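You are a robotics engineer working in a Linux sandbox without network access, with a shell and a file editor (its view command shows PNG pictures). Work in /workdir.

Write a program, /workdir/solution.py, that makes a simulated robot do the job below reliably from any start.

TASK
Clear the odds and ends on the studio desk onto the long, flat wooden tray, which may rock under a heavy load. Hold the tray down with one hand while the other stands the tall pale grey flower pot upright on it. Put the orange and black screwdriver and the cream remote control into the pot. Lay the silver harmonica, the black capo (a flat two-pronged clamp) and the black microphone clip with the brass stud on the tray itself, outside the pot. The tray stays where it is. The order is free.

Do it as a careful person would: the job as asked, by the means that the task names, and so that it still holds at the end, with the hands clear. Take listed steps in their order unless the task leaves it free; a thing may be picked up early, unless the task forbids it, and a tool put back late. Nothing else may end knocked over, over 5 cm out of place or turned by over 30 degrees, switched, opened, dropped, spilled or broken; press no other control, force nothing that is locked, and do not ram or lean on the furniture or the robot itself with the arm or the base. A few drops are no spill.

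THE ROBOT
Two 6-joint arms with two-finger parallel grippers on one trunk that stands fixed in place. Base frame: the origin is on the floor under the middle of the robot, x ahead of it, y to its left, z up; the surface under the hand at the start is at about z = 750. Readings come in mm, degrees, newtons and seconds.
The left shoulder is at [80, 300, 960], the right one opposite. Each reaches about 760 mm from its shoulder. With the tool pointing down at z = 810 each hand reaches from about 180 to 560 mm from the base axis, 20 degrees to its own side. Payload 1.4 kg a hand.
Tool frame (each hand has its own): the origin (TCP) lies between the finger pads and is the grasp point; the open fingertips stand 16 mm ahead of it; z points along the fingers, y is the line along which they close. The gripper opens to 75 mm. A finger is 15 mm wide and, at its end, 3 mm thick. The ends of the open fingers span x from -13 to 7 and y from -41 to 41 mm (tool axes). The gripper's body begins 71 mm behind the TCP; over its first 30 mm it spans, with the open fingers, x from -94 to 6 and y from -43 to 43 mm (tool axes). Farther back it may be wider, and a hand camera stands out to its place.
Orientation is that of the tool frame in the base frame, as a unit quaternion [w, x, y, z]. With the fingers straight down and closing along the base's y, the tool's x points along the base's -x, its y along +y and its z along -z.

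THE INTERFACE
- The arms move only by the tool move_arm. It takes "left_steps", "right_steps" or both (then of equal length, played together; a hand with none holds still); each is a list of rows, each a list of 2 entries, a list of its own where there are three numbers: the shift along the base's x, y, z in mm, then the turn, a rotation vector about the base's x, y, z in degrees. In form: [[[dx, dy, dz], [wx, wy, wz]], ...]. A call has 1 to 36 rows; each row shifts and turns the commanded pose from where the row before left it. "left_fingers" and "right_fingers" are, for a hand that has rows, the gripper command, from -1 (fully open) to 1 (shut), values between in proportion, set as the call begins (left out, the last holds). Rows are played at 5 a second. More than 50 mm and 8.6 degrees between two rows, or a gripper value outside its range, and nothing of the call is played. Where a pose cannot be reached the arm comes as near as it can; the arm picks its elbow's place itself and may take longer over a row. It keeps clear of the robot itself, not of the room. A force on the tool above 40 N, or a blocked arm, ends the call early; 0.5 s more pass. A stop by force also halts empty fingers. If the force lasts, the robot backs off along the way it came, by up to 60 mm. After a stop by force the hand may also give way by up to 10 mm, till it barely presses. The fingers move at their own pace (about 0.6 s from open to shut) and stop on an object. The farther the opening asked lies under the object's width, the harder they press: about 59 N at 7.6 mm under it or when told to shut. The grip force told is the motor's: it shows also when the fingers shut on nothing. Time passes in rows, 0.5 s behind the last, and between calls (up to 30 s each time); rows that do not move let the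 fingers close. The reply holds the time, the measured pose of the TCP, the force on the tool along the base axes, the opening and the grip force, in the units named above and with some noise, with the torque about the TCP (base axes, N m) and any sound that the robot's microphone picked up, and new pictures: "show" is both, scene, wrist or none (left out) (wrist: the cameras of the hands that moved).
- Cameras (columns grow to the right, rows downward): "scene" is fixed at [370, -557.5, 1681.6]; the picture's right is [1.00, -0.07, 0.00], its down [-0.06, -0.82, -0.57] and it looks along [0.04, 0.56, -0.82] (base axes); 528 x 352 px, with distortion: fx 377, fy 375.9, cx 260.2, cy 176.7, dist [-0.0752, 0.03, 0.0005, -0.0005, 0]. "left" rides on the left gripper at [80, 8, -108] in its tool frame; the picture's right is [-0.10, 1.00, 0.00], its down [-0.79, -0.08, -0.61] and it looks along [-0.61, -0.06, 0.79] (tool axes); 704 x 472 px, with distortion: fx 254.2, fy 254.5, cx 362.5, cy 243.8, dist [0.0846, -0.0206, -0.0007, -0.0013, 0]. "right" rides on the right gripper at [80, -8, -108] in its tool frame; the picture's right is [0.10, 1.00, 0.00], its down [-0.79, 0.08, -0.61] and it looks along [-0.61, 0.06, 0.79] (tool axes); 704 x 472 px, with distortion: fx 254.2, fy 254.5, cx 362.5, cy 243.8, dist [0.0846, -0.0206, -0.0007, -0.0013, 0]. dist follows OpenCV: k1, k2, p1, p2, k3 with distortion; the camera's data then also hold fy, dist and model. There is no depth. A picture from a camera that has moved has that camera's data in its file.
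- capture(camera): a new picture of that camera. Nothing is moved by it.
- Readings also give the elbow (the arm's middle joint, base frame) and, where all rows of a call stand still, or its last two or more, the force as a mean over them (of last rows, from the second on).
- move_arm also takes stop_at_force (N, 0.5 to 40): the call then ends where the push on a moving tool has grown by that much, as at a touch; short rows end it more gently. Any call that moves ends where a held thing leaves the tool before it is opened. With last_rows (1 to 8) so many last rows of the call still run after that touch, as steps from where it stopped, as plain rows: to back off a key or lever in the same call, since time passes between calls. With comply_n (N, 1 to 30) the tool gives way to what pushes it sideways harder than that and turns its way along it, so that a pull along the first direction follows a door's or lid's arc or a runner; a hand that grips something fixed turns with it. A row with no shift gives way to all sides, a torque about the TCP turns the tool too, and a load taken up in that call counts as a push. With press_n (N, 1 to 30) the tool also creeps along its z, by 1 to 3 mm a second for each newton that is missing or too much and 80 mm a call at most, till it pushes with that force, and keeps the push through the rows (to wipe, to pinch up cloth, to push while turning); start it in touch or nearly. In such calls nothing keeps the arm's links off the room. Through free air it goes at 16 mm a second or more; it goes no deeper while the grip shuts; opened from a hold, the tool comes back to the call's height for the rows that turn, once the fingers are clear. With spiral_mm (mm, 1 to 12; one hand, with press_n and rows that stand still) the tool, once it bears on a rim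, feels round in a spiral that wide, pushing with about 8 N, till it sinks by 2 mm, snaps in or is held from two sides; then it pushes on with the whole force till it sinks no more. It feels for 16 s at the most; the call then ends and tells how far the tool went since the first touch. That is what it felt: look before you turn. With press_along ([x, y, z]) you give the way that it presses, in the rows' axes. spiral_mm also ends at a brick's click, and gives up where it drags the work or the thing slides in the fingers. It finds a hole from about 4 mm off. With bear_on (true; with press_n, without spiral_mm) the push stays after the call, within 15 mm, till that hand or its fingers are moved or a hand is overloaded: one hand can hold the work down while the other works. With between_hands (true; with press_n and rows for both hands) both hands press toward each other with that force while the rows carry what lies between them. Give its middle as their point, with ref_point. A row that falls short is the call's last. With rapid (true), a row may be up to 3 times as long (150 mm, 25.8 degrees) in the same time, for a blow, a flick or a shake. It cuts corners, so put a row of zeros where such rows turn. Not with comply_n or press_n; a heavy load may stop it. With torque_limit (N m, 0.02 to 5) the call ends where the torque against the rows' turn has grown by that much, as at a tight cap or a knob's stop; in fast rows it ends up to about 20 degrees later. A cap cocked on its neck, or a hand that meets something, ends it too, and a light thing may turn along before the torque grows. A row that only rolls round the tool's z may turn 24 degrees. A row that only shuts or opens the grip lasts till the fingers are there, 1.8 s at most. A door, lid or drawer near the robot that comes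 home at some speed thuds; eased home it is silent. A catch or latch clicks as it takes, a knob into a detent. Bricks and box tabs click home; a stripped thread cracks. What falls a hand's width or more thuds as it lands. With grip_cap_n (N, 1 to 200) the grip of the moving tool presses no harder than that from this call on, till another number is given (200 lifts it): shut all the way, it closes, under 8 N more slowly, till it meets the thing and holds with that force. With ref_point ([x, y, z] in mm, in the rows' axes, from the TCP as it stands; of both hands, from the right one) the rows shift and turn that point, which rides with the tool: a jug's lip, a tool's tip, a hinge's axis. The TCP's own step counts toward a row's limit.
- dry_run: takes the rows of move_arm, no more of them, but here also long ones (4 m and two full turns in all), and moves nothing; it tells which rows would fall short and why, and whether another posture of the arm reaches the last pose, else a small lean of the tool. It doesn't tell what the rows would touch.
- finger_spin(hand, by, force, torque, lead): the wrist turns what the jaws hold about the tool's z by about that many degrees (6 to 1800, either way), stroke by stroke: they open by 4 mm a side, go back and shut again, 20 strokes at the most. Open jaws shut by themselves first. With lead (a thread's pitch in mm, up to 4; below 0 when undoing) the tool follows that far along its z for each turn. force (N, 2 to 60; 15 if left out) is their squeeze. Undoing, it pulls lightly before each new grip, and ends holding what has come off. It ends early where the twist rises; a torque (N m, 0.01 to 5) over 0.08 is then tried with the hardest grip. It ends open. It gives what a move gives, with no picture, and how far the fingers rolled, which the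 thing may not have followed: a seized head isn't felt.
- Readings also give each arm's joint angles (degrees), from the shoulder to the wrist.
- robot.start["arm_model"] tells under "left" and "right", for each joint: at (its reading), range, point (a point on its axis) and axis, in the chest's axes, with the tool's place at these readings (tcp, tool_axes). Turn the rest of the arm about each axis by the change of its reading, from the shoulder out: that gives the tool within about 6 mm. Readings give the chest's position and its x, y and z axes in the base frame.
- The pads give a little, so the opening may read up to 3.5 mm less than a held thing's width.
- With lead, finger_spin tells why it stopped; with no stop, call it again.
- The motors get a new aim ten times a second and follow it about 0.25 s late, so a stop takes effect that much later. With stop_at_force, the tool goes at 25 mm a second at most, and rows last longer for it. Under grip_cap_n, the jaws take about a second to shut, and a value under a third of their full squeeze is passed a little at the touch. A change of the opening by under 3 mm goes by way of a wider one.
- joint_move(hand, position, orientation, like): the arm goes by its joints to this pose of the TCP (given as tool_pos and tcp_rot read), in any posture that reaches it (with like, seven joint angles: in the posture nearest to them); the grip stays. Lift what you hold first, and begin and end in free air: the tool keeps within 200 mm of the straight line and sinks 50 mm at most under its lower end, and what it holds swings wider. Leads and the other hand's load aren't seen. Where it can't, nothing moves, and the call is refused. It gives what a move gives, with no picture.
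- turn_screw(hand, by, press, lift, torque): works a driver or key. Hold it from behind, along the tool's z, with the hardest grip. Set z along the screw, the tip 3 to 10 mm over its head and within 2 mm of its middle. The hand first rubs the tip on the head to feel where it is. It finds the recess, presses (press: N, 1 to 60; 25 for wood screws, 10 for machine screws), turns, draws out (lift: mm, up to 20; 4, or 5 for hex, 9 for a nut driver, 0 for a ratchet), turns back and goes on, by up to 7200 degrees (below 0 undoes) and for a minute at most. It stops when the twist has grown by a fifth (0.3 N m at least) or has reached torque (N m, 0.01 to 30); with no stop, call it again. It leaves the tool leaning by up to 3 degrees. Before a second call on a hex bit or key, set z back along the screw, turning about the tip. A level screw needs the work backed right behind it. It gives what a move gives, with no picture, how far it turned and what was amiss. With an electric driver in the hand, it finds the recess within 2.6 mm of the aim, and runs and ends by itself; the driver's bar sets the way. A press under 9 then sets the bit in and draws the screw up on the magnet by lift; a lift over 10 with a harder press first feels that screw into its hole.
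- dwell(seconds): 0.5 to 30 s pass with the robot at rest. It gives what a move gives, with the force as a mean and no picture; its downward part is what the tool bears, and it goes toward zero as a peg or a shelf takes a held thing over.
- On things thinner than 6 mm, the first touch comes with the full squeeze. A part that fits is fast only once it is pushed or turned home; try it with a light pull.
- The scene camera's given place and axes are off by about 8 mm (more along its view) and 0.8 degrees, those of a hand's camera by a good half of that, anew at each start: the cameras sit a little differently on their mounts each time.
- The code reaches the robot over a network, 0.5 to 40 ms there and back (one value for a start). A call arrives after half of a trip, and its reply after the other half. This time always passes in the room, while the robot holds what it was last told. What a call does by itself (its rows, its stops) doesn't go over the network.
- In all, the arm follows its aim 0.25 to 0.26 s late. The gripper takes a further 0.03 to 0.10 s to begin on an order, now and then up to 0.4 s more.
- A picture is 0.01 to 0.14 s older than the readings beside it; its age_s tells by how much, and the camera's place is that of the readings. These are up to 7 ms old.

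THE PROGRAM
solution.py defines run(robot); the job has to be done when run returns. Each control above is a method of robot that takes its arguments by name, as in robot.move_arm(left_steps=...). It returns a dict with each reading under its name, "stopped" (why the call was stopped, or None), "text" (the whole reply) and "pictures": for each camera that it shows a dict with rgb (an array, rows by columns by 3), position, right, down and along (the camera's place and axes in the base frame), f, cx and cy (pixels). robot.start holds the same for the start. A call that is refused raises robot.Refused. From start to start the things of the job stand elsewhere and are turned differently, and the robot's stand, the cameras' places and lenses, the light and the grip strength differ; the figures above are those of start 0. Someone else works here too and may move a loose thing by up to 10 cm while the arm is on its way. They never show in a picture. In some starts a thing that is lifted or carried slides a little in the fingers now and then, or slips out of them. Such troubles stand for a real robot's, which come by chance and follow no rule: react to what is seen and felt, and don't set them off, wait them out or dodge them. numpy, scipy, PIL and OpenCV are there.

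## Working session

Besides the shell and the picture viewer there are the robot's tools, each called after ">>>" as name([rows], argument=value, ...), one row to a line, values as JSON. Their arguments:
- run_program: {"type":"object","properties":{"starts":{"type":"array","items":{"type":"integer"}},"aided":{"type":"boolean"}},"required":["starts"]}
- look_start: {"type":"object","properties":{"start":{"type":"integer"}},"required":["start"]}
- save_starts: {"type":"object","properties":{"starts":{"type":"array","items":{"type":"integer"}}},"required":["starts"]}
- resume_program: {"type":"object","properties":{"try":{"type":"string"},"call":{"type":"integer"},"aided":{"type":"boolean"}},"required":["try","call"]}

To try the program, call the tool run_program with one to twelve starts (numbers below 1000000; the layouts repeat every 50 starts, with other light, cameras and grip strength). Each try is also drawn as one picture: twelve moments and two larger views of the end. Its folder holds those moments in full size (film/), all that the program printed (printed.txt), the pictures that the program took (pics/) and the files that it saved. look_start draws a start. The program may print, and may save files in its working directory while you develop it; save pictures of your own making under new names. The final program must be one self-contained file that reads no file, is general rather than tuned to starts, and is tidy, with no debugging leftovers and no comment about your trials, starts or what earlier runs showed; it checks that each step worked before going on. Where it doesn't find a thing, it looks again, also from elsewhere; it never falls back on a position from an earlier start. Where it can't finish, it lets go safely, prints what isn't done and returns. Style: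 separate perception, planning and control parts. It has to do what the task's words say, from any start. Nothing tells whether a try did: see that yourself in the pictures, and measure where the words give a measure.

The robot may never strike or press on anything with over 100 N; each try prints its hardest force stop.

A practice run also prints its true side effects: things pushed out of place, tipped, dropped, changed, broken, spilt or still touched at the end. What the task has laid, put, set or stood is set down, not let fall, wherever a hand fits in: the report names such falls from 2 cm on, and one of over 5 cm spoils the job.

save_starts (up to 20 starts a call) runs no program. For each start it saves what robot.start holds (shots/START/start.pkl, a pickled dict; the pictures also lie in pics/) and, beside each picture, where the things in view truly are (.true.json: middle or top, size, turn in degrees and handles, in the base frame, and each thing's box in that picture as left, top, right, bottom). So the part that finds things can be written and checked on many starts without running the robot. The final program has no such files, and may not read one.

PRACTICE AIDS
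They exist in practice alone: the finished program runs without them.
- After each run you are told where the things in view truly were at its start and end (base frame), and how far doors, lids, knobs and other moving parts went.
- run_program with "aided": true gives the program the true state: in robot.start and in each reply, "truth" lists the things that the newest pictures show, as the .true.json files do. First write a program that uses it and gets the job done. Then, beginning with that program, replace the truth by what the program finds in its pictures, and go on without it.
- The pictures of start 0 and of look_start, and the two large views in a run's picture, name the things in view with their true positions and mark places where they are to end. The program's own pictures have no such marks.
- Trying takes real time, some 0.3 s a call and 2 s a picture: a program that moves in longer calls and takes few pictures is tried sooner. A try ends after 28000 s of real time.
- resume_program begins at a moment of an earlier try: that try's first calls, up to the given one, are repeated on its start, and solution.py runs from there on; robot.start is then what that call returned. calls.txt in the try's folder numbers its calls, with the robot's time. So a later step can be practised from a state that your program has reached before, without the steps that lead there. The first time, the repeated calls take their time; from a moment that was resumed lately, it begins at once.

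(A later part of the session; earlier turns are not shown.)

```bash
cd /workdir && cat parts/c_things.py parts/d_desk.py
```

```text
# =============================================================================
# Perception: the things, found by matching their shapes and colours in the pictures
# =============================================================================

POT_HEIGHT, POT_RADIUS, POT_FOOT, POT_WALL, POT_FLOOR = 185.0, 73.0, 60.0, 8.0, 9.0
CIRCLE = turn(2, np.arange(0, 360, 15.0))[..., 0]


def rod(start, end, radius):
    """Corners of a round bar."""
    start, end = np.array(start, float), np.array(end, float)
    across = np.linalg.svd((end - start)[None])[2][1:]
    ring = radius * CIRCLE[::2, :2] @ across
    return np.vstack([start + ring, end + ring])


def capo_parts(hand):
    parts = [("black", box_corners((10, 18), (-35, 27), (0, 12))), ("black", rod((21, -34, 6), (21, 31, 6), 5)),
             ("black", rod((-24, 31, 6), (24, 31, 6), 5)), ("black", rod((-7, 27, 6), (-19, -31, 6), 4.5)),
             ("metal", rod((-7, 27, 6), (-7, 27, 13), 6))]
    return [(look, corners * [1, hand, 1]) for look, corners in parts]


def clip_parts(roll):
    """A tube that is open on one side, with the stud on its wall."""
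    arc = turn(0, np.linspace(130, 410, 11))[..., 1]
    walls = [np.vstack([radius * arc[k:k + 3] + [x, 0, 0] for radius in (14, 17.5) for x in (-27.5, 27.5)]) for k in range(0, 10, 2)]
    parts = [("black", wall) for wall in walls] + [("warm", rod((0, -17, 0), (0, -34, 0), 7.5))]
    return [(look, corners @ turn(0, roll).T + [0, 0, 17]) for look, corners in parts]


# For each thing the ways it can lie; each is a list of convex parts (look, corners) over the origin.
SHAPES = {
    "pot": [[("grey", np.vstack([POT_FOOT * CIRCLE, POT_RADIUS * CIRCLE + POT_HEIGHT * UP]))]],
    "screwdriver": [[("metal", rod((-10, 0, 15), (102, 0, 13), 3)), ("warm", rod((-101, 0, 15), (-88, 0, 15), 14)),
                     ("warm", rod((-32, 0, 15), (-11, 0, 15), 13)), ("black", rod((-88, 0, 15), (-32, 0, 15), 16))]],
    "remote": [[("cream", box_corners((-55, 55), (-17, 17), (0, 11)))]],
    "harmonica": [[("metal", box_corners((-51, 51), (-14, 14), (0, 20)))]],
    "capo": [capo_parts(1), capo_parts(-1)],
    "clip": [clip_parts(0), clip_parts(-60)],
    "tablet": [[("teal", box_corners((-48, 48), (-102, 102), (4, 5)) @ turn(1, -42).T + 59 * UP)]],
}
CELL = 2.0
PLAN_ORIGIN = np.array([250.0, -640])
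PLAN = grid(PLAN_ORIGIN[0] + CELL * np.arange(280), PLAN_ORIGIN[1] + CELL * np.arange(620))


def ramp(x, low, high):
    return np.clip((x - low) / (high - low), 0, 1)


def fill(image, pixels, value):
    cv2.fillConvexPoly(image, cv2.convexHull(np.round(pixels * 8).astype(np.int32)), value, shift=3)


def plan_pixels(points):
    return (points[..., 1::-1] - PLAN_ORIGIN[::-1]) / CELL


def on_tray(tray, points, margin=0.0):
    return (abs((points[..., :2] - tray[:2]) @ turn(2, tray[2])[:2, :2]) < TRAY_HALF - margin).all(-1)


class Thing:
    """A thing that lies at place (x, y, yaw) on a surface of height ground."""

    def __init__(self, name, parts, place, ground, quality=0.0):
        self.name, self.parts, self.place, self.ground, self.quality = name, parts, np.array(place, float), ground, quality
        self.pose = flat_pose(self.place, ground)
        self.solids = [apply(self.pose, corners) for _, corners in parts]
        self.looks = ["wood"] + sorted({look for look, _ in parts})

    def at(self, place, ground=None):
        return Thing(self.name, self.parts, place, self.ground if ground is None else ground, self.quality)


class Sight:
    """A view with its pixels sorted by look, each from 0 to 1."""

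    def __init__(self, view, tray):
        self.view, self.camera, self.usable = view, view.camera(), view.usable.copy()
        board = np.zeros(view.tint.shape, np.float32)
        for y in np.arange(-TRAY_HALF[1], TRAY_HALF[1], 20):
            strip = box_corners((-TRAY_HALF[0] - 1, TRAY_HALF[0] + 1), (y - 1, y + 21), (0, LIP - DESK - 3))
            fill(board, self.project(apply(flat_pose(tray), strip)), 1)
        tint, light = view.tint, view.light - 0.25 * board
        neutral = ramp(tint, 0.15 + 0.22 * board, 0.35 + 0.12 * board)
        dark, warm = ramp(-light, 0.45, 0.95), ramp(-tint, 0.1, 0.3)
        wood = (1 - neutral) * (1 - dark) * (1 - warm)
        self.looks = {"wood": wood, "warm": warm, "metal": (1 - wood) * (1 - warm), "teal": ramp(tint, 0.75, 0.95),
                      "black": np.maximum(dark * (1 - warm), neutral * ramp(-light, 0.0, 0.4)),
                      "cream": neutral * ramp(light, -0.3, 0.1), "grey": neutral * ramp(light, -0.9, -0.5) * ramp(-tint, -0.85, -0.7)}

    def project(self, points):
        return self.view.project(points, self.camera)

    def hide(self, things):
        """Leaves out the pixels of things that are accounted for."""
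        self.usable = self.view.usable.copy()
        for solid in (solid for thing in things for solid in thing.solids):
            pixels = self.project(solid)
            fill(self.usable, np.vstack([pixels + d for d in 2 * CIRCLE[::6, :2]]), 0)

    def share_seen(self, thing):
        return self.view.sample(self.usable, self.project(np.vstack(thing.solids))).mean()

    def tally(self, thing):
        """Matching and usable pixels of the wood around the thing and of each of its looks."""
        outlines = [self.project(solid) for solid in thing.solids]
        distances = np.linalg.norm([solid.mean(0) - self.camera[:3, 3] for solid in thing.solids], axis=1)
        rim = int(np.clip(1100 / distances[0], 2, 7))
        low = np.maximum(np.vstack(outlines).min(0).astype(int) - rim - 1, 0)
        high = np.minimum(np.vstack(outlines).max(0).astype(int) + rim + 2, self.usable.shape[::-1])
        counts = np.zeros((len(thing.looks), 2))
        if (high > low).all():
            window = np.s_[low[1]:high[1], low[0]:high[0]]
            labels = np.zeros((high - low)[::-1], np.uint8)
            for k in np.argsort(-distances):
                fill(labels, outlines[k] - low, 1 + thing.looks.index(thing.parts[k][0]))
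            labels[(cv2.dilate(labels, np.ones((2 * rim + 1,) * 2, np.uint8)) > 0) & (labels == 0)] = 1
            for k, look in enumerate(thing.looks):
                weights = self.usable[window][labels == k + 1]
                counts[k] = weights @ self.looks[look][window][labels == k + 1], weights.sum()
        return counts


def agreement(sights, thing):
    """How well the pictures bear the thing out, from 0 to 1."""
    counts = sum(sight.tally(thing) for sight in sights)
    shares, weights = counts[:, 0] / (counts[:, 1] + 10), np.sqrt(counts[1:, 1]) + 1e-6
    around = {"pot": 0.3, "tablet": 0.0}.get(thing.name, 0.4)
    return np.exp(np.r_[around, (1 - around) * weights / weights.sum()] @ np.log(0.03 + 0.97 * shares))


def fit(sights, thing, steps=(4, 2, 1, 0.5)):
    """The thing moved to where it agrees best with the pictures that show it."""
    seen = [(sight.share_seen(thing), sight) for sight in sights]
    sights = sorted((s for share, s in seen if share > 0.4), key=lambda s: np.linalg.norm(s.camera[:3, 3] - thing.pose[:3, 3]))[:4]
    thing = thing.at(thing.place)
    thing.quality = agreement(sights, thing) if sights else 0.0
    length = np.linalg.norm(np.vstack(thing.solids)[:, :2] - thing.place[:2], axis=1).max()
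    ways = np.array([[1, 0, 0], [0, 1, 0], [0, 0, 70 / length]])[:2 if thing.name in ("pot", "tablet") else 3] @ turn(2, thing.place[2]).T
    for step in steps if sights else ():
        for _ in range(8):
            start = thing
            for way in np.vstack([ways, -ways]):
                trial = thing.at(thing.place + step * way)
                trial.quality = agreement(sights, trial)
                thing = trial if trial.quality > thing.quality else thing
            if thing is start:
                break
    return thing


def plan_view(sights, looks, heights):
    """The looks as seen from above at the given heights; steep and near views count most."""
    points = PLAN + np.asarray(heights)[..., None] * UP
    sums, total = {look: 0 for look in looks}, 0
    for sight in sights:
        rays, pixels = sight.camera[:3, 3] - points, sight.project(points)
        weight = View.sample(sight.usable, pixels) * np.clip(rays[..., 2], 0, None) ** 3 / (rays ** 2).sum(-1) ** 2.5 * 9e4
        total = total + weight
        for look in looks:
            sums[look] = sums[look] + weight * View.sample(sight.looks[look], pixels)
    return {look: ((sums[look] + 0.004) / (total + 0.01)).astype(np.float32) for look in looks}


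def candidates(sights, name, parts, tray, allowed, count):
    """The likeliest places of a shape, by sliding its outline over the plan view."""
    height = {"pot": 15, "tablet": 60}.get(name, np.vstack([corners for _, corners in parts])[:, 2].mean())
    ground = np.where(on_tray(tray, PLAN), BOARD, DESK)
    looks = ["wood"] + [look for look, _ in parts]
    maps = {look: cv2.resize(image, None, fx=0.5, fy=0.5, interpolation=cv2.INTER_AREA)
            for look, image in plan_view(sights, set(looks), ground + height).items()}
    yaws = [0.0] if name in ("pot", "tablet") else np.arange(0, 180 if len(parts) == 1 else 360, 12.0)
    scores, size = [], 62
    for yaw in yaws:
        labels = np.zeros((2 * size, 2 * size), np.uint8)
        for k, (_, corners) in enumerate(parts):
            corners = corners[corners[:, 2] < 1] if name == "pot" else corners
            fill(labels, (corners @ turn(2, yaw).T)[:, 1::-1] / CELL + size + 0.5, k + 2)
        near, far = (cv2.dilate(labels, np.ones((n, n), np.uint8)) > 0 for n in (3, 11))
        labels[far & ~near] = 1
        areas = np.array([(labels == k + 1).sum() for k in range(len(looks))]) + 1
        weights = np.r_[0.4 * (name != "tablet"), 0.6 * np.sqrt(areas[1:]) / np.sqrt(areas[1:]).sum()] / areas
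        kernels = {look: sum(weights[k] * (labels == k + 1) for k in range(len(looks)) if looks[k] == look) for look in maps}
        scores.append(sum(cv2.filter2D(maps[look], -1, 4 * cv2.resize(kernels[look], (size, size), interpolation=cv2.INTER_AREA)) for look in maps))
    spots, scores, found = PLAN[::2, ::2, :2] + CELL / 2, np.array(scores) * allowed[::2, ::2], []
    for _ in range(count):
        k, i, j = np.unravel_index(np.argmax(scores), scores.shape)
        found.append(Thing(name, parts, np.r_[spots[i, j], yaws[k]], ground[2 * i, 2 * j]))
        alike = abs((np.array(yaws) - yaws[k] + 180) % 360 - 180) < 50
        scores[np.ix_(alike, np.arange(max(i - 5, 0), min(i + 6, len(spots))), np.arange(max(j - 5, 0), min(j + 6, spots.shape[1])))] = 0
    return found


def search(sights, name, tray, allowed):
    """The best match for a thing in the allowed cells of the plan."""
    rough = [fit(sights, thing, (4,)) for parts in SHAPES[name] for thing in candidates(sights, name, parts, tray, allowed, 4)]
    rough.sort(key=lambda thing: -thing.quality)
    return max((fit(sights, thing, (2, 1, 0.5)) for thing in rough[:3]), key=lambda thing: thing.quality)


SURE, DOUBTFUL = 0.62, 0.45
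CLUTTER_LEVELS = ((3, 11), (12, 21), (22, 35))

# Fixed equipment that stands taller than the clutter, from the desk's front edge (x) and the tablet's middle (y).
EQUIPMENT = [((278, 395), (-122, 126), 35), ((297, 395), (-122, 126), 50), ((312, 395), (-122, 126), 80), ((345, 395), (-122, 126), 112),
             ((372, 900), (-900, 900), 50), ((470, 900), (-900, 900), 700), ((165, 900), (325, 900), 50), ((60, 900), (480, 900), 250),
             ((120, 900), (-900, -495), 50)]
BOOM_MICROPHONE = np.linspace([63, -500, 1089], [90, -760, 1128], 8), 36.0


class Desk:
    """What is known of the desk: the tray, the things on it and the clutter between them."""

    def __init__(self, views):
        self.calibration, self.things = Calibration(views), {}
        self.wood_seen, self.other_seen = np.zeros((2, len(CLUTTER_LEVELS)) + PLAN.shape[:2], np.float32)
        sights = [Sight(view, self.tray) for view in views]
        for name in SHAPES:
            self.find(name, sights)
        for sight in sights:
            self.note_clutter(sight)

    @property
    def tray(self):
        return self.calibration.tray

    @property
    def front(self):
        return self.calibration.scene[3]

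    def find(self, name, sights, near=None):
        """Searches the desk, or only the surroundings of a place, and tells whether the thing is there."""
        allowed = (PLAN[..., 0] > self.front) & (PLAN[..., 0] < self.front + 360) & (abs(PLAN[..., 1] - self.tray[1]) < 520)
        if near is not None:
            allowed &= np.linalg.norm(PLAN[..., :2] - near[:2], axis=-1) < 135
        self.things.pop(name, None)
        for sight in sights:
            sight.hide(self.things.values())
        thing = search(sights, name, self.tray, allowed)
        if thing.quality > DOUBTFUL:
            self.things[name] = thing
        return name in self.things

    def take_in(self, view):
        """Adds a picture to the calibration and gives it sorted by look."""
        self.calibration.add(view)
        return Sight(view, self.tray)

    def check(self, name, sight):
        """Fits a thing anew in a picture, follows it if it was moved, and tells whether it is there."""
        known = self.things.pop(name)
        sight.hide(self.things.values())
        self.things[name] = fit([sight], known, (6, 3, 1.5, 0.7))
        if self.things[name].quality < SURE + 0.08:
            kept = self.things[name]
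            if not self.find(name, [sight], known.place) or self.things[name].quality < kept.quality + 0.05:
                self.things[name] = kept
        if self.things[name].quality < DOUBTFUL:
            del self.things[name]
        return name in self.things

    def note_clutter(self, sight):
        """A spot is free at a height if some picture shows wood through it."""
        sight.hide(self.things.values())
        rays = sight.camera[:3, 3] - PLAN - DESK * UP
        in_range = np.linalg.norm(rays, axis=-1) < np.minimum(3 * rays[..., 2], 480)
        for k, (level, _) in enumerate(CLUTTER_LEVELS):
            pixels = sight.project(PLAN + (DESK + level) * UP)
            usable, wood = View.sample(sight.usable, pixels) * in_range, View.sample(sight.looks["wood"], pixels)
            self.wood_seen[k] = np.maximum(self.wood_seen[k], usable * wood)
            self.other_seen[k] = np.maximum(self.other_seen[k], usable * (1 - wood))

    def anchor(self):
        return np.array([self.front, self.things["tablet"].place[1] if "tablet" in self.things else self.tray[1] + 52, 0])

    def heights(self, without=()):
        """The plan of everything that stands on the desk but the pot: the height of its top in each cell."""
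        heights = np.full(PLAN.shape[:2], DESK, np.float32)
        standing, square = ~on_tray(self.tray, PLAN, -2) & (PLAN[..., 0] > self.front + 12), np.ones((3, 3), np.uint8)
        for wood, other, (_, top) in zip(self.wood_seen, self.other_seen, CLUTTER_LEVELS):
            solid = cv2.morphologyEx((standing & (wood < 0.7) & (other > 0.5)).astype(np.uint8), cv2.MORPH_OPEN, square)
            _, labels, stats, _ = cv2.connectedComponentsWithStats(cv2.morphologyEx(solid, cv2.MORPH_CLOSE, square))
            standing = (labels > 0) & (stats[labels, 4] * CELL ** 2 > 1200)
            heights[standing] = DESK + top
        lip = self.calibration.lip_side * (TRAY_HALF[0] - np.array([0, LIP_WIDTH]))
        long = (-TRAY_HALF[1], TRAY_HALF[1])
        solids = [apply(flat_pose(self.tray, 0.0), box_corners(x, long, [top])) for x, top in (((-75, 75), BOARD), (lip, LIP))]
        solids += [box_corners(x, y, [DESK + top]) + self.anchor() for x, y, top in EQUIPMENT]
        solids += [solid for name, thing in self.things.items() if name not in ("pot", "tablet", *without) for solid in thing.solids]
        for solid in solids:
            layer = np.zeros_like(heights)
            fill(layer, plan_pixels(solid), float(solid[:, 2].max()))
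            heights = np.maximum(heights, layer)
        return heights
```

```bash
cd /workdir && cat parts/e_plan.py
```

```text
# =============================================================================
# Planning: grasps, places to set things down, and free ways between them
# =============================================================================

OPEN = 75.0
HOVER, LIFT = 60.0, 45.0
PARKED = {"left": pose([310, 330, 900], tool_axes(0, 5)), "right": pose([300, -250, 900], tool_axes(10, 5))}


def hand_points(width):
    """Points on the fingers and the gripper's body in tool axes, and the clearance that each of them needs."""
    points, margins = [], []
    for z, back, thick, margin in ((16, 2, 3, 3), (8, -6, 5, 3), (0, -16, 7.5, 3.5), (-18, -40, 13, 4), (-38, -67, 19, 5), (-58, -94, 25, 7)):
        across = np.array([-1, 1])[:, None] * (width / 2 + np.array([0, thick]))
        points.append(box_corners(np.linspace(back, 7, 2 + (7 - back) // 30), across.ravel(), [z]))
        margins += [margin] * len(points[-1])
    points.append(np.vstack([box_corners((-94, -60, -25, 8), (-17, 17), [-62]), box_corners((-94, -43, 8), (-50, 50), (-80, -101))]))
    return np.vstack(points), np.array(margins + [8] * len(points[-1]), float)


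def outer_points(thing):
    """Points spread over a thing's outside, in its own axes."""
    if thing.name == "pot":
        return np.vstack([(POT_FOOT + (POT_RADIUS - POT_FOOT) * f) * CIRCLE[::2] + f * POT_HEIGHT * UP for f in (0, 0.2, 0.6, 1)])
    points = []
    for _, corners in thing.parts:
        low, high = corners.min(0), corners.max(0)
        points.append(box_corners(*[np.linspace(a, b, 2 + int(b - a) // 28) for a, b in zip(low, high)]))
    points = np.vstack(points)
    return points[np.unique(np.round(points / 9), axis=0, return_index=True)[1]]


class Obstacles:
    """Distances to all that one arm has to keep clear of."""

    TOPS = DESK + np.array([8, 14.5, 21, 35, 50, 80, 112, 250, 700], np.float32)

    def __init__(self, desk, side, other_pose=None, without=()):
        self.desk, self.side = desk, side
        self.pot = None if "pot" in without else desk.things.get("pot")
        heights = desk.heights(without)
        layers = [cv2.distanceTransform((heights < below + 0.6).astype(np.uint8), cv2.DIST_L2, 5) for below in [DESK, *self.TOPS[:-1]]]
        self.layers = np.minimum(np.stack(layers, -1), 1000) * CELL
        other = PARKED[OTHER[side]] if other_pose is None else other_pose
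        centres, radii = arm_spheres(OTHER[side], inverse_kinematics(OTHER[side], other))
        self.centres = np.vstack([centres[[1, 2, 4, 5, 7, 10, 15]], apply(other, [[-5, 0, -10], [-40, 0, -65]]), BOOM_MICROPHONE[0] + desk.anchor()])
        self.radii = np.r_[radii[[1, 2, 4, 5, 7, 10, 15]] + 15, 50, 85, [BOOM_MICROPHONE[1]] * len(BOOM_MICROPHONE[0])]

    def distance(self, points, ground=DESK, open_pot=False):
        """The surface of height ground, and all below it, is left out."""
        points, first = points.astype(np.float32), int(ground > DESK)
        i, j = (np.clip(np.round((points[..., k] - PLAN_ORIGIN[k]) / CELL), 0, PLAN.shape[k] - 1).astype(int) for k in (0, 1))
        distance = np.sqrt((self.layers[i, j, first:] ** 2 + np.maximum(points[..., 2:] - self.TOPS[first:], 0) ** 2).min(-1))
        centres = self.centres.astype(np.float32)
        squares = (points ** 2).sum(-1, keepdims=True) - 2 * points @ centres.T + (centres ** 2).sum(-1)
        distance = np.minimum(distance, (np.sqrt(np.maximum(squares, 0)) - self.radii.astype(np.float32)).min(-1))
        if self.pot is not None:
            height = points[..., 2] - self.pot.ground
            outside = np.linalg.norm(points[..., :2] - self.pot.place[:2], axis=-1) - np.interp(height, [0, POT_HEIGHT], [POT_FOOT, POT_RADIUS])
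            beside = np.maximum(outside, -outside - POT_WALL) if open_pot else outside
            distance = np.minimum(distance, np.hypot(np.maximum(beside, 0), np.maximum(height - POT_HEIGHT, 0)))
        return distance

    def gaps(self, T, width, load=None, ground=DESK, open_pot=False):
        """For tool poses: the gap at each point of the hand, the arm and the load, its height, and the gap it needs."""
        hand, margins = hand_points(width)
        if load is not None:
            hand, margins = np.vstack([hand, load]), np.r_[margins, 4 + 0.04 * np.linalg.norm(load, axis=1)]
        centres, radii = arm_spheres(self.side, inverse_kinematics(self.side, T))
        points, radii = np.concatenate([apply(T, hand), centres], -2), np.r_[np.zeros(len(hand)), radii]
        margins = np.r_[margins, [12] * 9, [8] * 7]
        return self.distance(points, ground, open_pot) - radii, points[..., 2] - radii - ground, margins

    def room(self, T, width, load=None, ground=DESK, open_pot=False):
        """The least gap as a multiple of the gap needed; fingers and load may touch the ground."""
        gaps, heights, margins = self.gaps(T, width, load, ground, open_pot)
        count = len(hand_points(width)[0])
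        bulky = np.r_[np.nonzero(margins[:count] >= 5)[0], np.arange(-16, 0)]
        return np.minimum((gaps / margins).min(-1), (1.5 * heights[..., bulky] / margins[bulky]).min(-1))

    def reach(self, T):
        """How far the joints stay from their limits, in degrees."""
        margin = joint_margin(inverse_kinematics(self.side, T))
        near = margin > -12
        if near.any():
            margin[near] = joint_margin(self.desk.calibration.joints(self.side, T[near]))
        return margin


def route(obstacles, start, goal, width, load=None):
    """Tool poses from start to goal between which the joints can go straight, or None."""
    side, random = obstacles.side, np.random.default_rng(1)
    ends = inverse_kinematics(side, np.stack([start, goal]))

    def slack(T):
        gaps, heights, margins = obstacles.gaps(T, width, load)
        return np.minimum(gaps, heights) - margins - 14

    end_slack = slack(np.stack([start, goal])) - 3

    def clear(T):
        away = [np.linalg.norm(T[:, :3, 3] - end[:3, 3], axis=1)[:, None] for end in (start, goal)]
        return (slack(T) >= np.minimum(np.minimum(*[s + 0.06 * d for s, d in zip(end_slack, away)]), 0)).all(-1)

    def passable(a, b):
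        return clear(forward_kinematics(side, np.linspace(a, b, 3 + int(abs(b - a).max() / 1.6)))).all()

    if passable(*ends):
        return np.stack([start, goal])
    for spread in (0.5, 1.0, 1.3):
        along, size = np.clip(random.uniform(-0.4, 1.4, (900, 1)), 0, 1), spread * random.uniform(0.3, 1, (900, 1))
        nodes = ends[0] + along * (ends[1] - ends[0])
        moved = nudged(forward_kinematics(side, nodes), size * random.normal(size=(900, 6)) * [90, 90, 70, 16, 16, 24])
        nodes = np.where(random.random((900, 1)) < 0.6, inverse_kinematics(side, moved), nodes + size * random.normal(size=(900, 6)) * 28)
        nodes = nodes[joint_margin(nodes) > 5]
        nodes = np.vstack([ends, nodes[clear(forward_kinematics(side, nodes))][:130]])
        places = forward_kinematics(side, nodes)[:, :3, 3]
        costs = np.linalg.norm(places[:, None] - places, axis=-1) + 2 * np.linalg.norm(nodes[:, None] - nodes, axis=-1) + 20
        tested = set()
        for _ in range(350):
            before, way = dijkstra(costs, indices=0, return_predecessors=True)[1], [1]
            while way[-1] > 0:
                way.append(before[way[-1]])
            if way[-1] < 0:
                break
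            for a, b in zip(way, way[1:]):
                if (a, b) not in tested and not passable(nodes[a], nodes[b]):
                    costs[a, b] = costs[b, a] = 0
                    break
                tested.add((a, b))
            else:
                return np.concatenate([start[None], forward_kinematics(side, nodes[way[-2:0:-1]]), goal[None]])
    return None


# Ways to grip each thing, in its own axes: the place (x, y), the direction across which the fingers close, the
# width there, the opening to come with, the height that the fingertips have to get under, and the grip's merit.
GRIPS = {
    "screwdriver": [(x, 0, 0, 32, opening, 18, merit + opening / 60) for x, merit in ((-76, 0.3), (-60, 0.2), (-46, 0)) for opening in (48, 58)],
    "remote": [(sign * x, 0, 0, 34, opening, 11, x / 80 + opening / 60) for x in (12, 28, 42) for sign in (-1, 1) for opening in (48, 60)],
    "harmonica": [(x, 0, 0, 28, opening, 18, opening / 60 - abs(x) / 80) for x in (-30, -15, 0, 15, 30) for opening in (44, 58)],
    "capo": [(4, 2, 90, 43, 66, 8, 0.9), (18, -12, 90, 16, 34, 9, 0.5), (18, -22, 90, 16, 36, 9, 0.4),
             (-15, -12, 79, 9, 30, 8, 0.4), (-17, -21, 79, 9, 32, 8, 0.3)],
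    "clip": [(0, -8, 0, 52, OPEN, 20, 0.9), (0, -8, 90, 55, OPEN, 12, 0.6), (0, -8, 0, 52, 68, 20, 0.6)],
}
POT_GRIP_DEPTH = 20.0


class Grasp:
    """The tool's pose at a thing, and the thing's pose in the tool's axes once the fingers have shut."""

    def __init__(self, side, thing, T, skew, width, opening, score):
        self.side, self.thing, self.pose, self.skew = side, thing, T, skew
        self.width, self.opening, self.score = width, opening, score
        squared = pose(T[:3, 3], turn(2, -skew) @ T[:3, :3])
        self.in_hand = np.linalg.inv(squared) @ thing.pose
        self.load = apply(self.in_hand, outer_points(thing))

    def following(self, thing):
        """The same grasp of the thing as it has now been seen, or None if that is too different."""
        change = twist_between(self.thing.pose, thing.pose)
        if thing.parts is not self.thing.parts or np.linalg.norm(change) > 25:
            return None
        return Grasp(self.side, thing, thing.pose @ np.linalg.inv(self.thing.pose) @ self.pose, self.skew, self.width, self.opening, self.score)


def options(*choices):
    return [a.ravel() for a in np.meshgrid(*choices, indexing="ij")]


def merit(obstacles, T, width, above, load=None, ground=DESK, open_pot=False):
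    """Scores poses, to be reached from the given height, by room and reach; -inf where they won't do."""
    score = np.full(len(T), -np.inf)
    reach = obstacles.reach(T)
    able = np.nonzero(reach > 1)[0]
    reach[able] = np.minimum(reach[able], 1 + obstacles.reach(shifted(T[able], above * UP)))
    able = np.nonzero(reach > 1)[0]
    room = obstacles.room(T[able], width, load, ground, open_pot)
    score[able] = np.where(room >= 1, 2 - 2 / np.clip(room, 1, 4) + np.minimum(reach[able], 8) / 12, -np.inf)
    return score


def grasps(obstacles, thing):
    """All ways to grasp a flat-lying thing with one hand, best first."""
    skew, flip, lean, tilt = options([-24, -12, 0, 12, 24] if thing.name == "capo" else [-10, 0, 10], [0, 180], np.arange(-30, 43, 6), np.arange(-28, 29, 4))
    mirror = -1 if thing.parts is SHAPES["capo"][1] else 1
    found = []
    for x, y, direction, width, opening, height, worth in GRIPS[thing.name]:
        if thing.parts is SHAPES["clip"][1]:
            y, width = y / 3, min(width, 55 if direction else 42)
        R = tool_axes(thing.place[2] + mirror * direction + skew + flip, lean, tilt)
        slope = abs(np.sin(np.radians(tilt)))
        bite = height - (width / 2 + 3 + (width / 2) * (thing.name in ("remote", "harmonica"))) * slope
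        pads = R @ [1.0, 0, 16] - 0.6 * height * R @ [0.5, 0, 1]
        T = pose(apply(thing.pose, [[x, mirror * y, 0]]) - pads, R)
        T[:, 2, 3] = thing.ground - (R[:, 2] @ hand_points(opening)[0].T).min(1)
        score = np.full(len(T), -np.inf)
        able = bite > 3
        score[able] = merit(obstacles, T[able], opening, HOVER, ground=thing.ground)
        score += worth - 4 / np.clip(bite, 3, 12) - abs(skew) / 40 - abs(tilt) / 40 - (lean / 60) ** 2
        found += [(score[k], T[k], skew[k], width, opening) for k in np.nonzero(np.isfinite(score))[0]]
    found.sort(key=lambda entry: -entry[0])
    return (Grasp(obstacles.side, thing, *entry[1:], entry[0]) for entry in found)


def pot_grasps(obstacles, pot):
    """Ways to pinch the pot's rim, best first."""
    yaw, edge, lean = options(np.arange(-70, 71, 5), [-1, 1], np.arange(24, 55, 6))
    T = pose(apply(pot.pose, [[0, 0, POT_HEIGHT - POT_GRIP_DEPTH]]) + (POT_RADIUS - 4) * edge[:, None] * turn(2, yaw)[..., 1], tool_axes(yaw, lean))
    sideways = abs(inverse_kinematics(obstacles.side, T)[:, 4] - 90)
    score = merit(obstacles, T, 52, HOVER, open_pot=True) - abs(lean - 42) / 30 - sideways / 40
    return (Grasp(obstacles.side, pot, T[k], 0, 9, 52, score[k]) for k in np.argsort(-score) if np.isfinite(score[k]))


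def flat_middle(desk):
    """The frame in the middle of the tray's flat part, with y to the robot's left."""
    return flat_pose(desk.tray, BOARD) @ pose([-desk.calibration.lip_side * LIP_WIDTH / 2, 0, 0])


def set_downs(obstacles, grasp, spots, turns):
    """Tool poses that stand the held thing on the tray at these spots, turned so, and their scores."""
    places = np.c_[apply(flat_middle(obstacles.desk), spots)[:, :2], grasp.thing.place[2] + turns]
    T = flat_pose(places, BOARD) @ np.linalg.inv(grasp.in_hand)
    above_lip = grasp.load[apply(grasp.in_hand, [[0, 0, 0]])[0] @ grasp.in_hand[:3, 2] + 16 < grasp.load @ grasp.in_hand[:3, 2]]
    load = above_lip if grasp.thing.name == "pot" else grasp.load
    return T, merit(obstacles, T, min(grasp.opening, grasp.width + 22), LIFT, load, BOARD) - abs(turns) / 200


def lay_pose(obstacles, grasp, pot_spot):
    """Where on the tray to lay a thing: well inside its edges, and as far from the pot as may be."""
    x, y, turns = options([-24, -12, 0, 12, 24], np.arange(-190, 191, 10), np.arange(-135, 136, 15))
    spots, axes = np.c_[x, y, 0 * x], turn(2, grasp.thing.place[2] + turns - obstacles.desk.tray[2])
    outline = apply(pose(spots, axes), outer_points(grasp.thing))[..., :2]
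    inside = (TRAY_HALF - [LIP_WIDTH / 2, 0] - abs(outline)).min((1, 2))
    from_pot = abs(outline[..., 1] - pot_spot).min(1) - POT_RADIUS
    able = (inside > 12) & (from_pot > 15)
    T, score = set_downs(obstacles, grasp, spots[able], turns[able])
    score += np.minimum(inside[able], 24) / 20 + from_pot[able] / 50
    return T[np.argmax(score)] if np.isfinite(score).any() else None


def pot_pose(obstacles, grasp, spot):
    turns = np.arange(-40, 41, 4)
    spots = np.tile([-4.0 * obstacles.desk.calibration.lip_side, spot, 0], (len(turns), 1))
    T, score = set_downs(obstacles, grasp, spots, turns)
    score -= abs(inverse_kinematics(obstacles.side, T)[:, 4] - 90) / 40
    return T[np.argmax(score)] if np.isfinite(score).any() else None


def holding_pose(obstacles, pot_spot):
    """Where the shut fingers press on the tray, far from the pot."""
    x, y, yaw, lean = options([-40, -20, 0, 20, 40], SIGN[obstacles.side] * np.arange(20, 201, 10), np.arange(-60, 61, 15), [-8, 0, 8, 16])
    R = tool_axes(yaw, lean)
    T = pose(apply(flat_middle(obstacles.desk), np.c_[x, y, 0 * x]) - R @ [5.0, 0, 16], R)
    score = merit(obstacles, T, 0, HOVER, ground=BOARD) + np.minimum(abs(y - pot_spot), 280) / 100 - abs(x) / 80 - abs(lean) / 40 - abs(yaw) / 150
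    return T[np.argmax(score)] if np.isfinite(score).any() else None


def insertion(obstacles, grasp):
    """Tool poses that lower the held thing into the pot, its long end first, and their score; or None."""
    pot, random, n = obstacles.pot, np.random.default_rng(2), 2500
    gripped_at = np.linalg.inv(grasp.in_hand)[0, 3]
    corners = outer_points(grasp.thing)
    end = np.array([corners[:, 0].max() * (1 if gripped_at < 0 else -1), 0, corners[:, 2].mean()])
    tip, axis = apply(grasp.in_hand, [end])[0], grasp.in_hand[:3, 0] * np.sign(end[0])
    upright = Rotation.align_vectors([-UP], [axis])[0].as_matrix()
    R = from_rotvec(random.normal(size=(n, 3)) * [16, 16, 0]) @ turn(2, random.uniform(0, 360, n)) @ upright
    fall = random.uniform(8, 100, n)
    spots = pot.pose[:3, 3] + np.c_[random.normal(size=(n, 2)) * 18, POT_FLOOR + fall]
    T = pose(spots - R @ tip, R)
    score = merit(obstacles, T, grasp.width + 16, 30, grasp.load, open_pot=True) - fall / 40
    for k in np.argsort(-score)[:min(6, np.isfinite(score).sum())]:
        entries = np.r_[np.zeros((1, 3)), random.normal(size=(59, 3)) * 14]
        entries = from_rotvec(entries[np.argsort(np.linalg.norm(entries, axis=1))]) @ R[k]
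        mouth = pot.pose[:3, 3] + (POT_HEIGHT + 32) * UP
        for entry in entries[obstacles.reach(pose(mouth - entries @ tip, entries)) > 1][:5]:
            way = straight_line(pose(mouth, entry), pose(spots[k], R[k]), 15) @ pose(-tip)
            if obstacles.reach(way).min() > 0 and obstacles.room(way, grasp.width + 16, grasp.load, open_pot=True).min() >= 1:
                return way, score[k]
    return None


INTO_POT, ONTO_TRAY = ("remote", "screwdriver"), ("capo", "clip", "harmonica")


def delivery(obstacles, grasp, pot_spot, into_pot):
    """Tool poses from above the place where the held thing belongs down to it, and their score; or None."""
    if into_pot:
        return insertion(obstacles, grasp)
    T = pot_pose(obstacles, grasp, pot_spot) if grasp.thing.name == "pot" else lay_pose(obstacles, grasp, pot_spot)
    return None if T is None else (np.stack([shifted(T, LIFT * UP), T]), 0.0)


def plan_transfer(desk, name, pot_spot, into_pot, other_pose=None, sides=SIGN):
    """The best grasp of a thing that also lets the hand bring it to its place, or None."""
    thing, best, best_score = desk.things[name], None, -np.inf
    for side in sides:
        around, rest, tried = Obstacles(desk, side, other_pose), Obstacles(desk, side, other_pose, [name]), []
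        for grasp in (pot_grasps if name == "pot" else grasps)(around, thing):
            if len(tried) > 30 or best_score > grasp.score + 0.8 * into_pot:
                break
            if all(abs(grasp.in_hand - other)[:3].max(0) @ [8, 4, 0, 0.05] > 1.5 for other in tried):
                tried.append(grasp.in_hand)
                way, score = delivery(rest, grasp, pot_spot, into_pot) or (None, -np.inf)
                if grasp.score + score > best_score and route(rest, shifted(grasp.pose, LIFT * UP), way[0], grasp.width, grasp.load) is not None:
                    best, best_score = grasp, grasp.score + score
    return best


def look_pose(obstacles, start, point, distance, attempt=0):
    """A pose near start from which the hand's camera looks steeply and freely at a point; or None."""
    side, random, n = obstacles.side, np.random.default_rng(attempt), 1500
    mount = obstacles.desk.calibration.mounts[side]
    R = tool_axes(random.uniform(-120, 120, n), random.uniform(-25, 55, n), random.uniform(-20, 20, n))
    rays = np.c_[random.uniform(-0.3, 0.3, n), random.uniform(-0.6, -0.4, n), np.ones(n)]
    rays = (R @ mount[:3, :3] @ rays[..., None])[..., 0] / np.linalg.norm(rays, axis=1, keepdims=True)
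    T = pose(point - distance * random.uniform(0.9, 1.2, (n, 1)) * rays - R @ mount[:3, 3], R)
    score = merit(obstacles, T, OPEN, 0) - 4 * rays[:, 2] + attempt * random.random(n)
    score -= np.linalg.norm(inverse_kinematics(side, T) - inverse_kinematics(side, start), axis=1) / 120
    able = np.nonzero(np.isfinite(score) & (T[:, 2, 3] > DESK + 70))[0]
    able = able[obstacles.room(T[able], OPEN) > 2.5]
    if obstacles.pot is not None and np.linalg.norm(point[:2] - obstacles.pot.place[:2]) > POT_RADIUS:
        able = able[obstacles.distance(point - np.arange(70, distance, 20)[:, None] * rays[able, None]).min(1) > 20]
    return T[able[np.argmax(score[able])]] if len(able) else None
```

```bash
cd /workdir && cat parts/f_control.py parts/g_task.py parts/x_log.py
```

```text
# =============================================================================
# Control: moving a soft arm along planned poses, and feeling for contact
# =============================================================================

PLAY = np.array([0.22, 0.6, 0.4, 0.27, 0.27, 0.25])  # degrees by which friction makes each joint trail its command
STIFFNESS = np.array([80.0, 80, 80, 10, 10, 10])  # N m per radian
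WEIGHT = {"pot": 6.0, "screwdriver": 1.0, "remote": 0.4, "harmonica": 0.6, "capo": 0.4, "clip": 0.4}  # N
FAST, STEADY, SLOW, CREEP = 32.0, 20.0, 11.0, 3.5  # mm per row
STILL = [[0, 0, 0], [0, 0, 0]]


class Setback(Exception):
    """A step did not work out."""


class Arm:
    """Commands run ahead of the wanted joint angles by the friction's play, the load's sag and a learnt bias."""

    def __init__(self, robot, side):
        self.robot, self.side, self.calibration = robot, side, None
        self.read(robot.start)
        self.command, self.bias, self.free_bias, self.held = self.reading, np.zeros(6), np.zeros(6), None

    def read(self, reply):
        self.reply, self.reading, self.width = reply, read_pose(reply, self.side), reply[self.side + "_width"]
        self.q = inverse_kinematics(self.side, self.reading)

    @property
    def pose(self):
        return nudged(self.reading, self.calibration.error(self.side, self.q))

    def sag(self, q):
        if self.held is None:
            return np.zeros(np.shape(q))
        T, points, axes = arm_chain(self.side, q)
        levers = apply(T, [self.held.load.mean(0)]) - points
        return np.degrees((np.cross(levers, -WEIGHT[self.held.thing.name] * UP) * axes).sum(-1) / 1000 / STIFFNESS)

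    def lag(self):
        return inverse_kinematics(self.side, self.command) - self.q + self.sag(self.q) - self.bias

    def send(self, rows, opening=None, **options):
        if opening is not None:
            options[self.side + "_fingers"] = float(np.clip(1 - 2 * opening / OPEN, -1, 1))
        self.read(self.robot.move_arm(**{self.side + "_steps": rows}, **options))
        if self.reply["stopped"]:
            self.command = self.reading
            raise Setback(self.reply["stopped"])

    def follow(self, joints, speeds, opening=None, touching=False, show=None):
        """Goes straight in joint space through the given joint readings, at a speed for each stretch."""
        path, pace = [self.q], [speeds[0]]
        for goal, speed in zip(joints, speeds):
            count = int(2 * abs(goal - path[-1]).max()) + 1
            path, pace = path + list(np.linspace(path[-1], goal, count + 1)[1:]), pace + [speed] * count
        play = [np.clip(self.lag(), -PLAY, PLAY)]
        for step in np.diff(path, axis=0):
            play.append(np.clip(play[-1] + 8 * step, -PLAY, PLAY))
        commands = np.vstack([inverse_kinematics(self.side, self.command), np.add(path, play) - self.sag(path) + self.bias])
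        T = forward_kinematics(self.side, commands)
        twists, pace = twist_between(T[:-1], T[1:]), np.array(pace)
        lengths = np.linalg.norm(twists[:, :3], axis=1) / pace, np.linalg.norm(twists[:, 3:], axis=1) / np.minimum(6, pace / 3)
        times = np.r_[0, np.cumsum(np.maximum(*lengths) + 1e-9)]
        ticks = np.linspace(0, times[-1], int(times[-1]) + 2)[1:]
        T = np.concatenate([self.command[None], forward_kinematics(self.side, np.stack([np.interp(ticks, times, c) for c in commands.T], 1))])
        rows = twist_between(T[:-1], T[1:]).reshape(-1, 2, 3).tolist() + [STILL]
        for first in range(0, len(rows), 36):
            self.send(rows[first:first + 36], opening if first == 0 else None, show=show if show and first + 36 >= len(rows) else "none")
        self.command = T[-1]
        if not touching:
            self.bias = self.bias + self.lag() - np.clip(self.lag(), -PLAY, PLAY)

    def move(self, poses, speed, **options):
        self.follow(self.calibration.joints(self.side, poses), [speed] * len(poses), **options)

    def line(self, goal, speed, **options):
        self.move(straight_line(self.pose, goal)[1:], speed, **options)

    def rise(self, height, **options):
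        """Goes straight up, gently at first, as far as the joints allow."""
        joints = self.calibration.joints(self.side, shifted(self.pose, np.linspace(0, height, 9)[1:, None] * UP))
        joints = joints[:max(1, np.cumprod(joint_margin(joints) > -2).sum())]
        self.follow(joints, [2 * CREEP] + [SLOW] * 7, **options)

    def touch_down(self, goal, beyond=7.0, limit=20.0, **options):
        """Lowers the tool until it is held up; tells how far above goal that is."""
        self.line(shifted(goal, 12 * UP), SLOW, touching=True, **options)
        while True:
            self.line(shifted(goal, -beyond * UP), CREEP, touching=True)
            height = self.pose[2, 3] - goal[2, 3]
            if height + beyond > 3.5:
                return height
            beyond += 6
            if beyond > limit:
                raise Setback("nothing was felt where the surface should be")

    def grip(self, grasp):
        self.send([STILL] * 5, opening=0)
        if not max(3, 0.55 * grasp.width) < self.width < grasp.width + 12:
            raise Setback("the fingers did not shut on the " + grasp.thing.name)
        self.held, self.free_bias = grasp, self.bias

    def check_hold(self):
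        if self.width < max(2.5, 0.4 * self.held.width):
            raise Setback("the " + self.held.thing.name + " slipped out")

    def unload(self):
        if self.held is not None:
            self.held, self.bias = None, self.free_bias

    def let_go(self, opening):
        """Takes the tension out of the arm, so that it stays where it is, and opens the fingers."""
        self.unload()
        self.follow([self.q], [2 * CREEP], touching=True)
        self.send([STILL] * 4, opening=opening)

    def bear_down(self, force):
        self.send([STILL] * 5, press_n=force, press_along=[0, 0, -1], bear_on=True)


# =============================================================================
# The job
# =============================================================================

# Tool readings (place, yaw, lean) high above the desk from which the hand cameras see all of it.
SURVEY = {"left": [([370, 130, 950], -20, 0), ([460, 60, 990], -32, 22), ([500, 240, 940], -8, 14)],
          "right": [([370, -130, 950], 20, 0), ([460, -80, 990], 30, 22), ([470, -270, 990], 4, 22)]}
ORDER = ("harmonica", "clip", "capo", "pot", "remote", "screwdriver")
POT_SPOT = -110.0  # along the tray, from its middle
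HOLDING_FORCE = 8.0


class Job:
    def __init__(self, robot):
        self.arms = {side: Arm(robot, side) for side in SIGN}
        self.done, self.holder = set(), None
        views = [View(robot.start, side) for side in SIGN]
        for side, arm in self.arms.items():
            for place, yaw, lean in SURVEY[side]:
                way = straight_line(arm.reading, pose(place, tool_axes(yaw, lean)), 60)[1:]
                arm.follow(inverse_kinematics(side, way), [FAST] * len(way), show="wrist")
                views.append(View(arm.reply, side))
        self.desk = Desk(views)
        for arm in self.arms.values():
            arm.calibration = self.desk.calibration

    def obstacles(self, arm, without=()):
        return Obstacles(self.desk, arm.side, self.arms[OTHER[arm.side]].pose, without)

    def travel(self, arm, goal, opening=None, **options):
        held = arm.held
        way = route(self.obstacles(arm), arm.pose, goal, max(arm.width, opening or 0), held and held.load)
        if way is None:
            raise Setback("there is no free way for the " + arm.side + " arm")
        arm.move(way[1:], FAST if held is None else SLOW if held.thing.name == "pot" else STEADY, opening=opening, **options)

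    def park(self, arm):
        if arm is not self.holder and np.linalg.norm(twist_between(arm.pose, PARKED[arm.side])) > 25:
            self.travel(arm, PARKED[arm.side])

    def sight(self, arm):
        """Takes in the picture of the arm's last move."""
        return self.desk.take_in(View(arm.reply, arm.side))

    def look_at(self, point, distance, attempt=0):
        """A picture of a point by the nearest hand that can take one, or None."""
        for side in sorted(SIGN, key=lambda side: -SIGN[side] * point[1]):
            arm = self.arms[side]
            goal = None if arm is self.holder else look_pose(Obstacles(self.desk, side), arm.pose, point, distance, attempt)
            if goal is not None:
                self.park(self.arms[OTHER[side]])
                self.travel(arm, goal, OPEN, show="wrist")
                return self.sight(arm)
        return None

    def seek(self, name, last_seen):
        """Looks over the desk for a thing, beginning where it was last seen."""
        spots = [np.array([self.desk.front + x, self.desk.tray[1] + y]) for x in (80, 240) for y in (-360, -180, 0, 160, 320)]
        spots = [last_seen[:2]] + sorted(spots, key=lambda spot: np.linalg.norm(spot - last_seen[:2]))
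        for attempt, spot in enumerate(spots):
            sight = self.look_at(np.r_[spot, DESK + 80 * (name == "pot")], 330 if name == "pot" else 270, attempt % 2)
            if sight and self.desk.find(name, [sight]) and self.desk.things[name].quality > SURE:
                return
        self.desk.things.pop(name, None)
        raise Setback("the " + name + " is nowhere to be seen")

    def approach(self, name, into_pot):
        """Brings a hand over a thing, and gives the grasp that fits the picture from there."""
        for _ in range(4):
            sides = [OTHER[self.holder.side]] if self.holder else SIGN
            grasp = plan_transfer(self.desk, name, POT_SPOT, into_pot, self.holder and self.holder.pose, sides)
            if grasp is None:
                raise Setback("no hand can take the " + name + " to its place")
            arm = self.arms[grasp.side]
            self.park(self.arms[OTHER[grasp.side]])
            if name == "pot" and self.holder is None:
                self.hold_tray(self.arms[OTHER[grasp.side]])
            self.travel(arm, shifted(grasp.pose, HOVER * UP), max(grasp.opening, 50), show="wrist")
            sight = self.sight(arm)
            if not self.desk.check(name, sight):
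                raise Setback("the " + name + " is no longer where it was")
            self.desk.note_clutter(sight)
            grasp = grasp.following(self.desk.things[name])
            obstacles = self.obstacles(arm)
            if grasp and obstacles.reach(grasp.pose[None]) > -1 and obstacles.room(grasp.pose, grasp.opening, None, grasp.thing.ground, True) > 0.7:
                return arm, grasp
        raise Setback("the " + name + " does not keep still")

    def pick_up(self, arm, grasp):
        if grasp.thing.name == "pot":
            arm.line(grasp.pose, SLOW, opening=grasp.opening, touching=True)
            above = arm.pose[2, 3] - grasp.pose[2, 3]
        else:
            above = arm.touch_down(grasp.pose, opening=grasp.opening)
        if above > 8:
            raise Setback("the fingers met something on the way down")
        arm.grip(grasp)
        del self.desk.things[grasp.thing.name]
        arm.rise(LIFT)
        arm.check_hold()

    def hold_tray(self, arm):
        goal = holding_pose(Obstacles(self.desk, arm.side), POT_SPOT)
        if goal is None:
            raise Setback("there is no room to hold the tray")
        self.travel(arm, shifted(goal, HOVER * UP), 0)
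        if abs(arm.touch_down(goal)) > 9:
            raise Setback("the holding hand is not on the tray")
        self.holder = arm
        arm.bear_down(HOLDING_FORCE)

    def release_tray(self):
        if self.holder is not None:
            arm, self.holder = self.holder, None
            arm.rise(HOVER)
            arm.rise(20)

    def set_on_tray(self, arm, way):
        grasp = arm.held
        above = arm.touch_down(way[-1], limit=32)
        arm.check_hold()
        if above > 22:
            raise Setback("the " + grasp.thing.name + " is caught above the tray")
        T = arm.pose @ grasp.in_hand
        arm.let_go(min(grasp.opening, grasp.width + (36 if grasp.thing.name == "pot" else 22)))
        self.desk.things[grasp.thing.name] = grasp.thing.at([T[0, 3], T[1, 3], np.degrees(np.arctan2(T[1, 0], T[0, 0]))], BOARD)
        arm.rise(HOVER)

    def lower_into_pot(self, arm, way):
        """Goes down in stages, since the thing may come to stand on what is in the pot already."""
        grasp, rim = arm.held, self.desk.things["pot"].ground + POT_HEIGHT
        for stage in np.array_split(way, max(2, len(way) // 3)):
            arm.move(stage, SLOW, touching=True)
            if np.linalg.norm((arm.pose - stage[-1])[:3, 3]) > 11:
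                break
        arm.check_hold()
        if apply(arm.pose, grasp.load)[:, 2].min() > rim - 45:
            raise Setback("the " + grasp.thing.name + " is caught on the pot's rim")
        arm.let_go(grasp.width + 16)
        arm.rise(HOVER)

    def deliver(self, arm, into_pot):
        way, _ = delivery(self.obstacles(arm), arm.held, POT_SPOT, into_pot) or (None, 0)
        if way is None:
            raise Setback("there is no room for the " + arm.held.thing.name)
        self.travel(arm, way[0])
        arm.check_hold()
        (self.lower_into_pot if into_pot else self.set_on_tray)(arm, way)

    def lies_on_tray(self, name):
        """Looks at a thing, and tells whether it is on the tray."""
        for attempt in range(3):
            known = self.desk.things[name]
            sight = self.look_at(known.pose[:3, 3] + 80 * (name == "pot") * UP, 330 if name == "pot" else 230, attempt)
            if sight and self.desk.check(name, sight):
                thing = self.desk.things[name]
                return on_tray(self.desk.tray, thing.pose[:3, 3], 45 if name == "pot" else 22)
            self.desk.things[name] = known
        del self.desk.things[name]
        return False

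    def recover(self):
        """Frees both hands after a setback; what is still held is put down on the tray."""
        for arm in self.arms.values():
            if arm is self.holder or np.linalg.norm(twist_between(arm.pose, PARKED[arm.side])) < 25:
                continue
            if arm.held and arm.width > max(2.5, 0.4 * arm.held.width):
                arm.rise(LIFT)
                self.deliver(arm, False)
            else:
                arm.let_go(max(arm.width + 14, 30))
                arm.rise(HOVER)
        self.release_tray()

    def transfer(self, name, last_seen):
        if name not in self.desk.things or self.desk.things[name].quality < SURE:
            self.seek(name, last_seen)
        if name in INTO_POT and "pot" not in self.done:
            raise Setback("the pot is not on the tray")
        arm, grasp = self.approach(name, name in INTO_POT)
        self.pick_up(arm, grasp)
        self.deliver(arm, name in INTO_POT)
        self.release_tray()
        if name not in INTO_POT and not self.lies_on_tray(name):
            raise Setback("the " + name + " is not on the tray")
        self.done.add(name)

    def work(self):
        for name in ORDER:
            last_seen = self.desk.things[name].place if name in self.desk.things else self.desk.tray
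            for _ in range(3):
                try:
                    self.transfer(name, last_seen)
                    break
                except Setback as setback:
                    print("Setback:", setback)
                    self.recover()
                    self.desk.things.pop(name, None)
        for arm in self.arms.values():
            self.park(arm)


def run(robot):
    job = Job(robot)
    job.work()
    print("Not done: " + ", ".join(name for name in ORDER if name not in job.done) if len(job.done) < len(ORDER) else "All is done.")


# ---- development only ----
import pickle, time, traceback
np.set_printoptions(precision=1, suppress=True, linewidth=200)
LOG = []
def describe(T):
    R=T[:3,:3];tilt=np.degrees(np.arcsin(R[2,1]));yaw=np.degrees(np.arctan2(-R[0,1],R[1,1]));M=(turn(2,yaw)@turn(0,tilt)).T@R
    return '[%d %d %d y%d l%d t%d]'%(*T[:3,3],yaw,np.degrees(np.arctan2(M[0,2],-M[2,2])),tilt)
TAG=['']
TN={'pot':'flower pot','screwdriver':'cross screwdriver','remote':'remote control','capo':'capo','clip':'microphone clip','harmonica':'harmonica'}
class Proxy:
    def __init__(s, r): s.r=r; s.start=r.start; s.Refused=r.Refused; LOG.append(('start', r.start))
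    def move_arm(s, **k):
        r=s.r.move_arm(**k); r['_args']=k; LOG.append((TAG[0], r))
        snd=[l for l in r['text'].split('\n') if 'sound' in l.lower() or 'short' in l.lower()]
        if snd or r['stopped']: print('    !!', len(LOG)-1, r['stopped'], snd)
        return r
def wrap(cls, name, after):
    f=getattr(cls,name)
    def g(self,*a,**k):
        old=TAG[0]
        if cls is Job: TAG[0]=name
        try: out=f(self,*a,**k)
        finally: TAG[0]=old
        after(self,out,*a,**k); return out
    setattr(cls,name,g)
def _f(self,out,joints,speeds,**k):
    e=twist_between(forward_kinematics(self.side,joints[-1]),self.reading)
    print('   ',len(LOG)-1,TAG[0],self.side[0],'t%.0f'%self.reply['time_s'],describe(self.pose if self.calibration else self.reading),'e',e,'w',self.width,'b',(self.bias*10).round().astype(int))
wrap(Arm,'follow',_f)
wrap(Arm,'touch_down',lambda s,o,*a,**k:print('  touch %.1f'%o))
wrap(Arm,'grip',lambda s,o,g:print('  grip',s.width,'of',g.width))
def _t(self,name):
    t=self.things.get(name);return '%s %s'%(name,None if t is None else '%s q%.2f v%d'%(t.place,t.quality,[x is t.parts for x in SHAPES[name]].index(True)))
wrap(Desk,'check',lambda s,o,n,si:print('  check',_t(s,n),'tray',s.tray,'own',si.view.own_error))
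wrap(Desk,'find',lambda s,o,n,*a:print('  find',_t(s,n)))
wrap(Job,'__init__',lambda s,o,r:print('tray',s.desk.calibration.scene,s.desk.calibration.lip_side))
for n in('approach','pick_up','hold_tray','release_tray','set_on_tray','lower_into_pot','deliver','lies_on_tray','recover','park','seek'): wrap(Job,n,lambda *a,**k:None)
_plan=plan_transfer
def plan_transfer(desk,name,*a,**k):
    t0=time.time();g=_plan(desk,name,*a,**k)
    print('plan',name,g and '%s %.1f w%d o%d skew%d %s'%(g.side,g.score,g.width,g.opening,g.skew,describe(g.pose)),'%.1fs'%(time.time()-t0));return g
_run=run
def run(robot):
    try: _run(Proxy(robot))
    finally:
        if not hasattr(robot,'replay'):
            for _,r in LOG: r.get('pictures',{}).pop('scene',None)
            pickle.dump(LOG,open('log.pkl','wb'))
```

```bash
cd /workdir && dev/build.sh && cat dev/build.sh && ls runs dev
```

```text
1481 solution.py
#!/bin/sh
cd /workdir; cat parts/[a-w]_*.py > solution.py; [ "$1" = final ] || cat parts/x_log.py >> solution.py; wc -l solution.py
dev:
build.sh
cache.py
common.py
crops.py
e1.py
e2.py
edge0.py
edge1.py
edge2.py
edge3.py
fake.py
fitg.py
fr.py
harness.py
ik.py
kin.py
load.py
lst.py
m2.py
mont.py
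replay.py
sfm0.py
sfm1.py
show.py
tcal.py
tclose.py
tclut.py
tg.py
tips.py
tseq.py
tth.py
world.py

runs:
004_start5
005_start9
006_start5
007_start5
008_start5
009_start5
010_start5
011_start23
011_start36
011_start39
011_start4
011_start44
011_start9
012_start5
```

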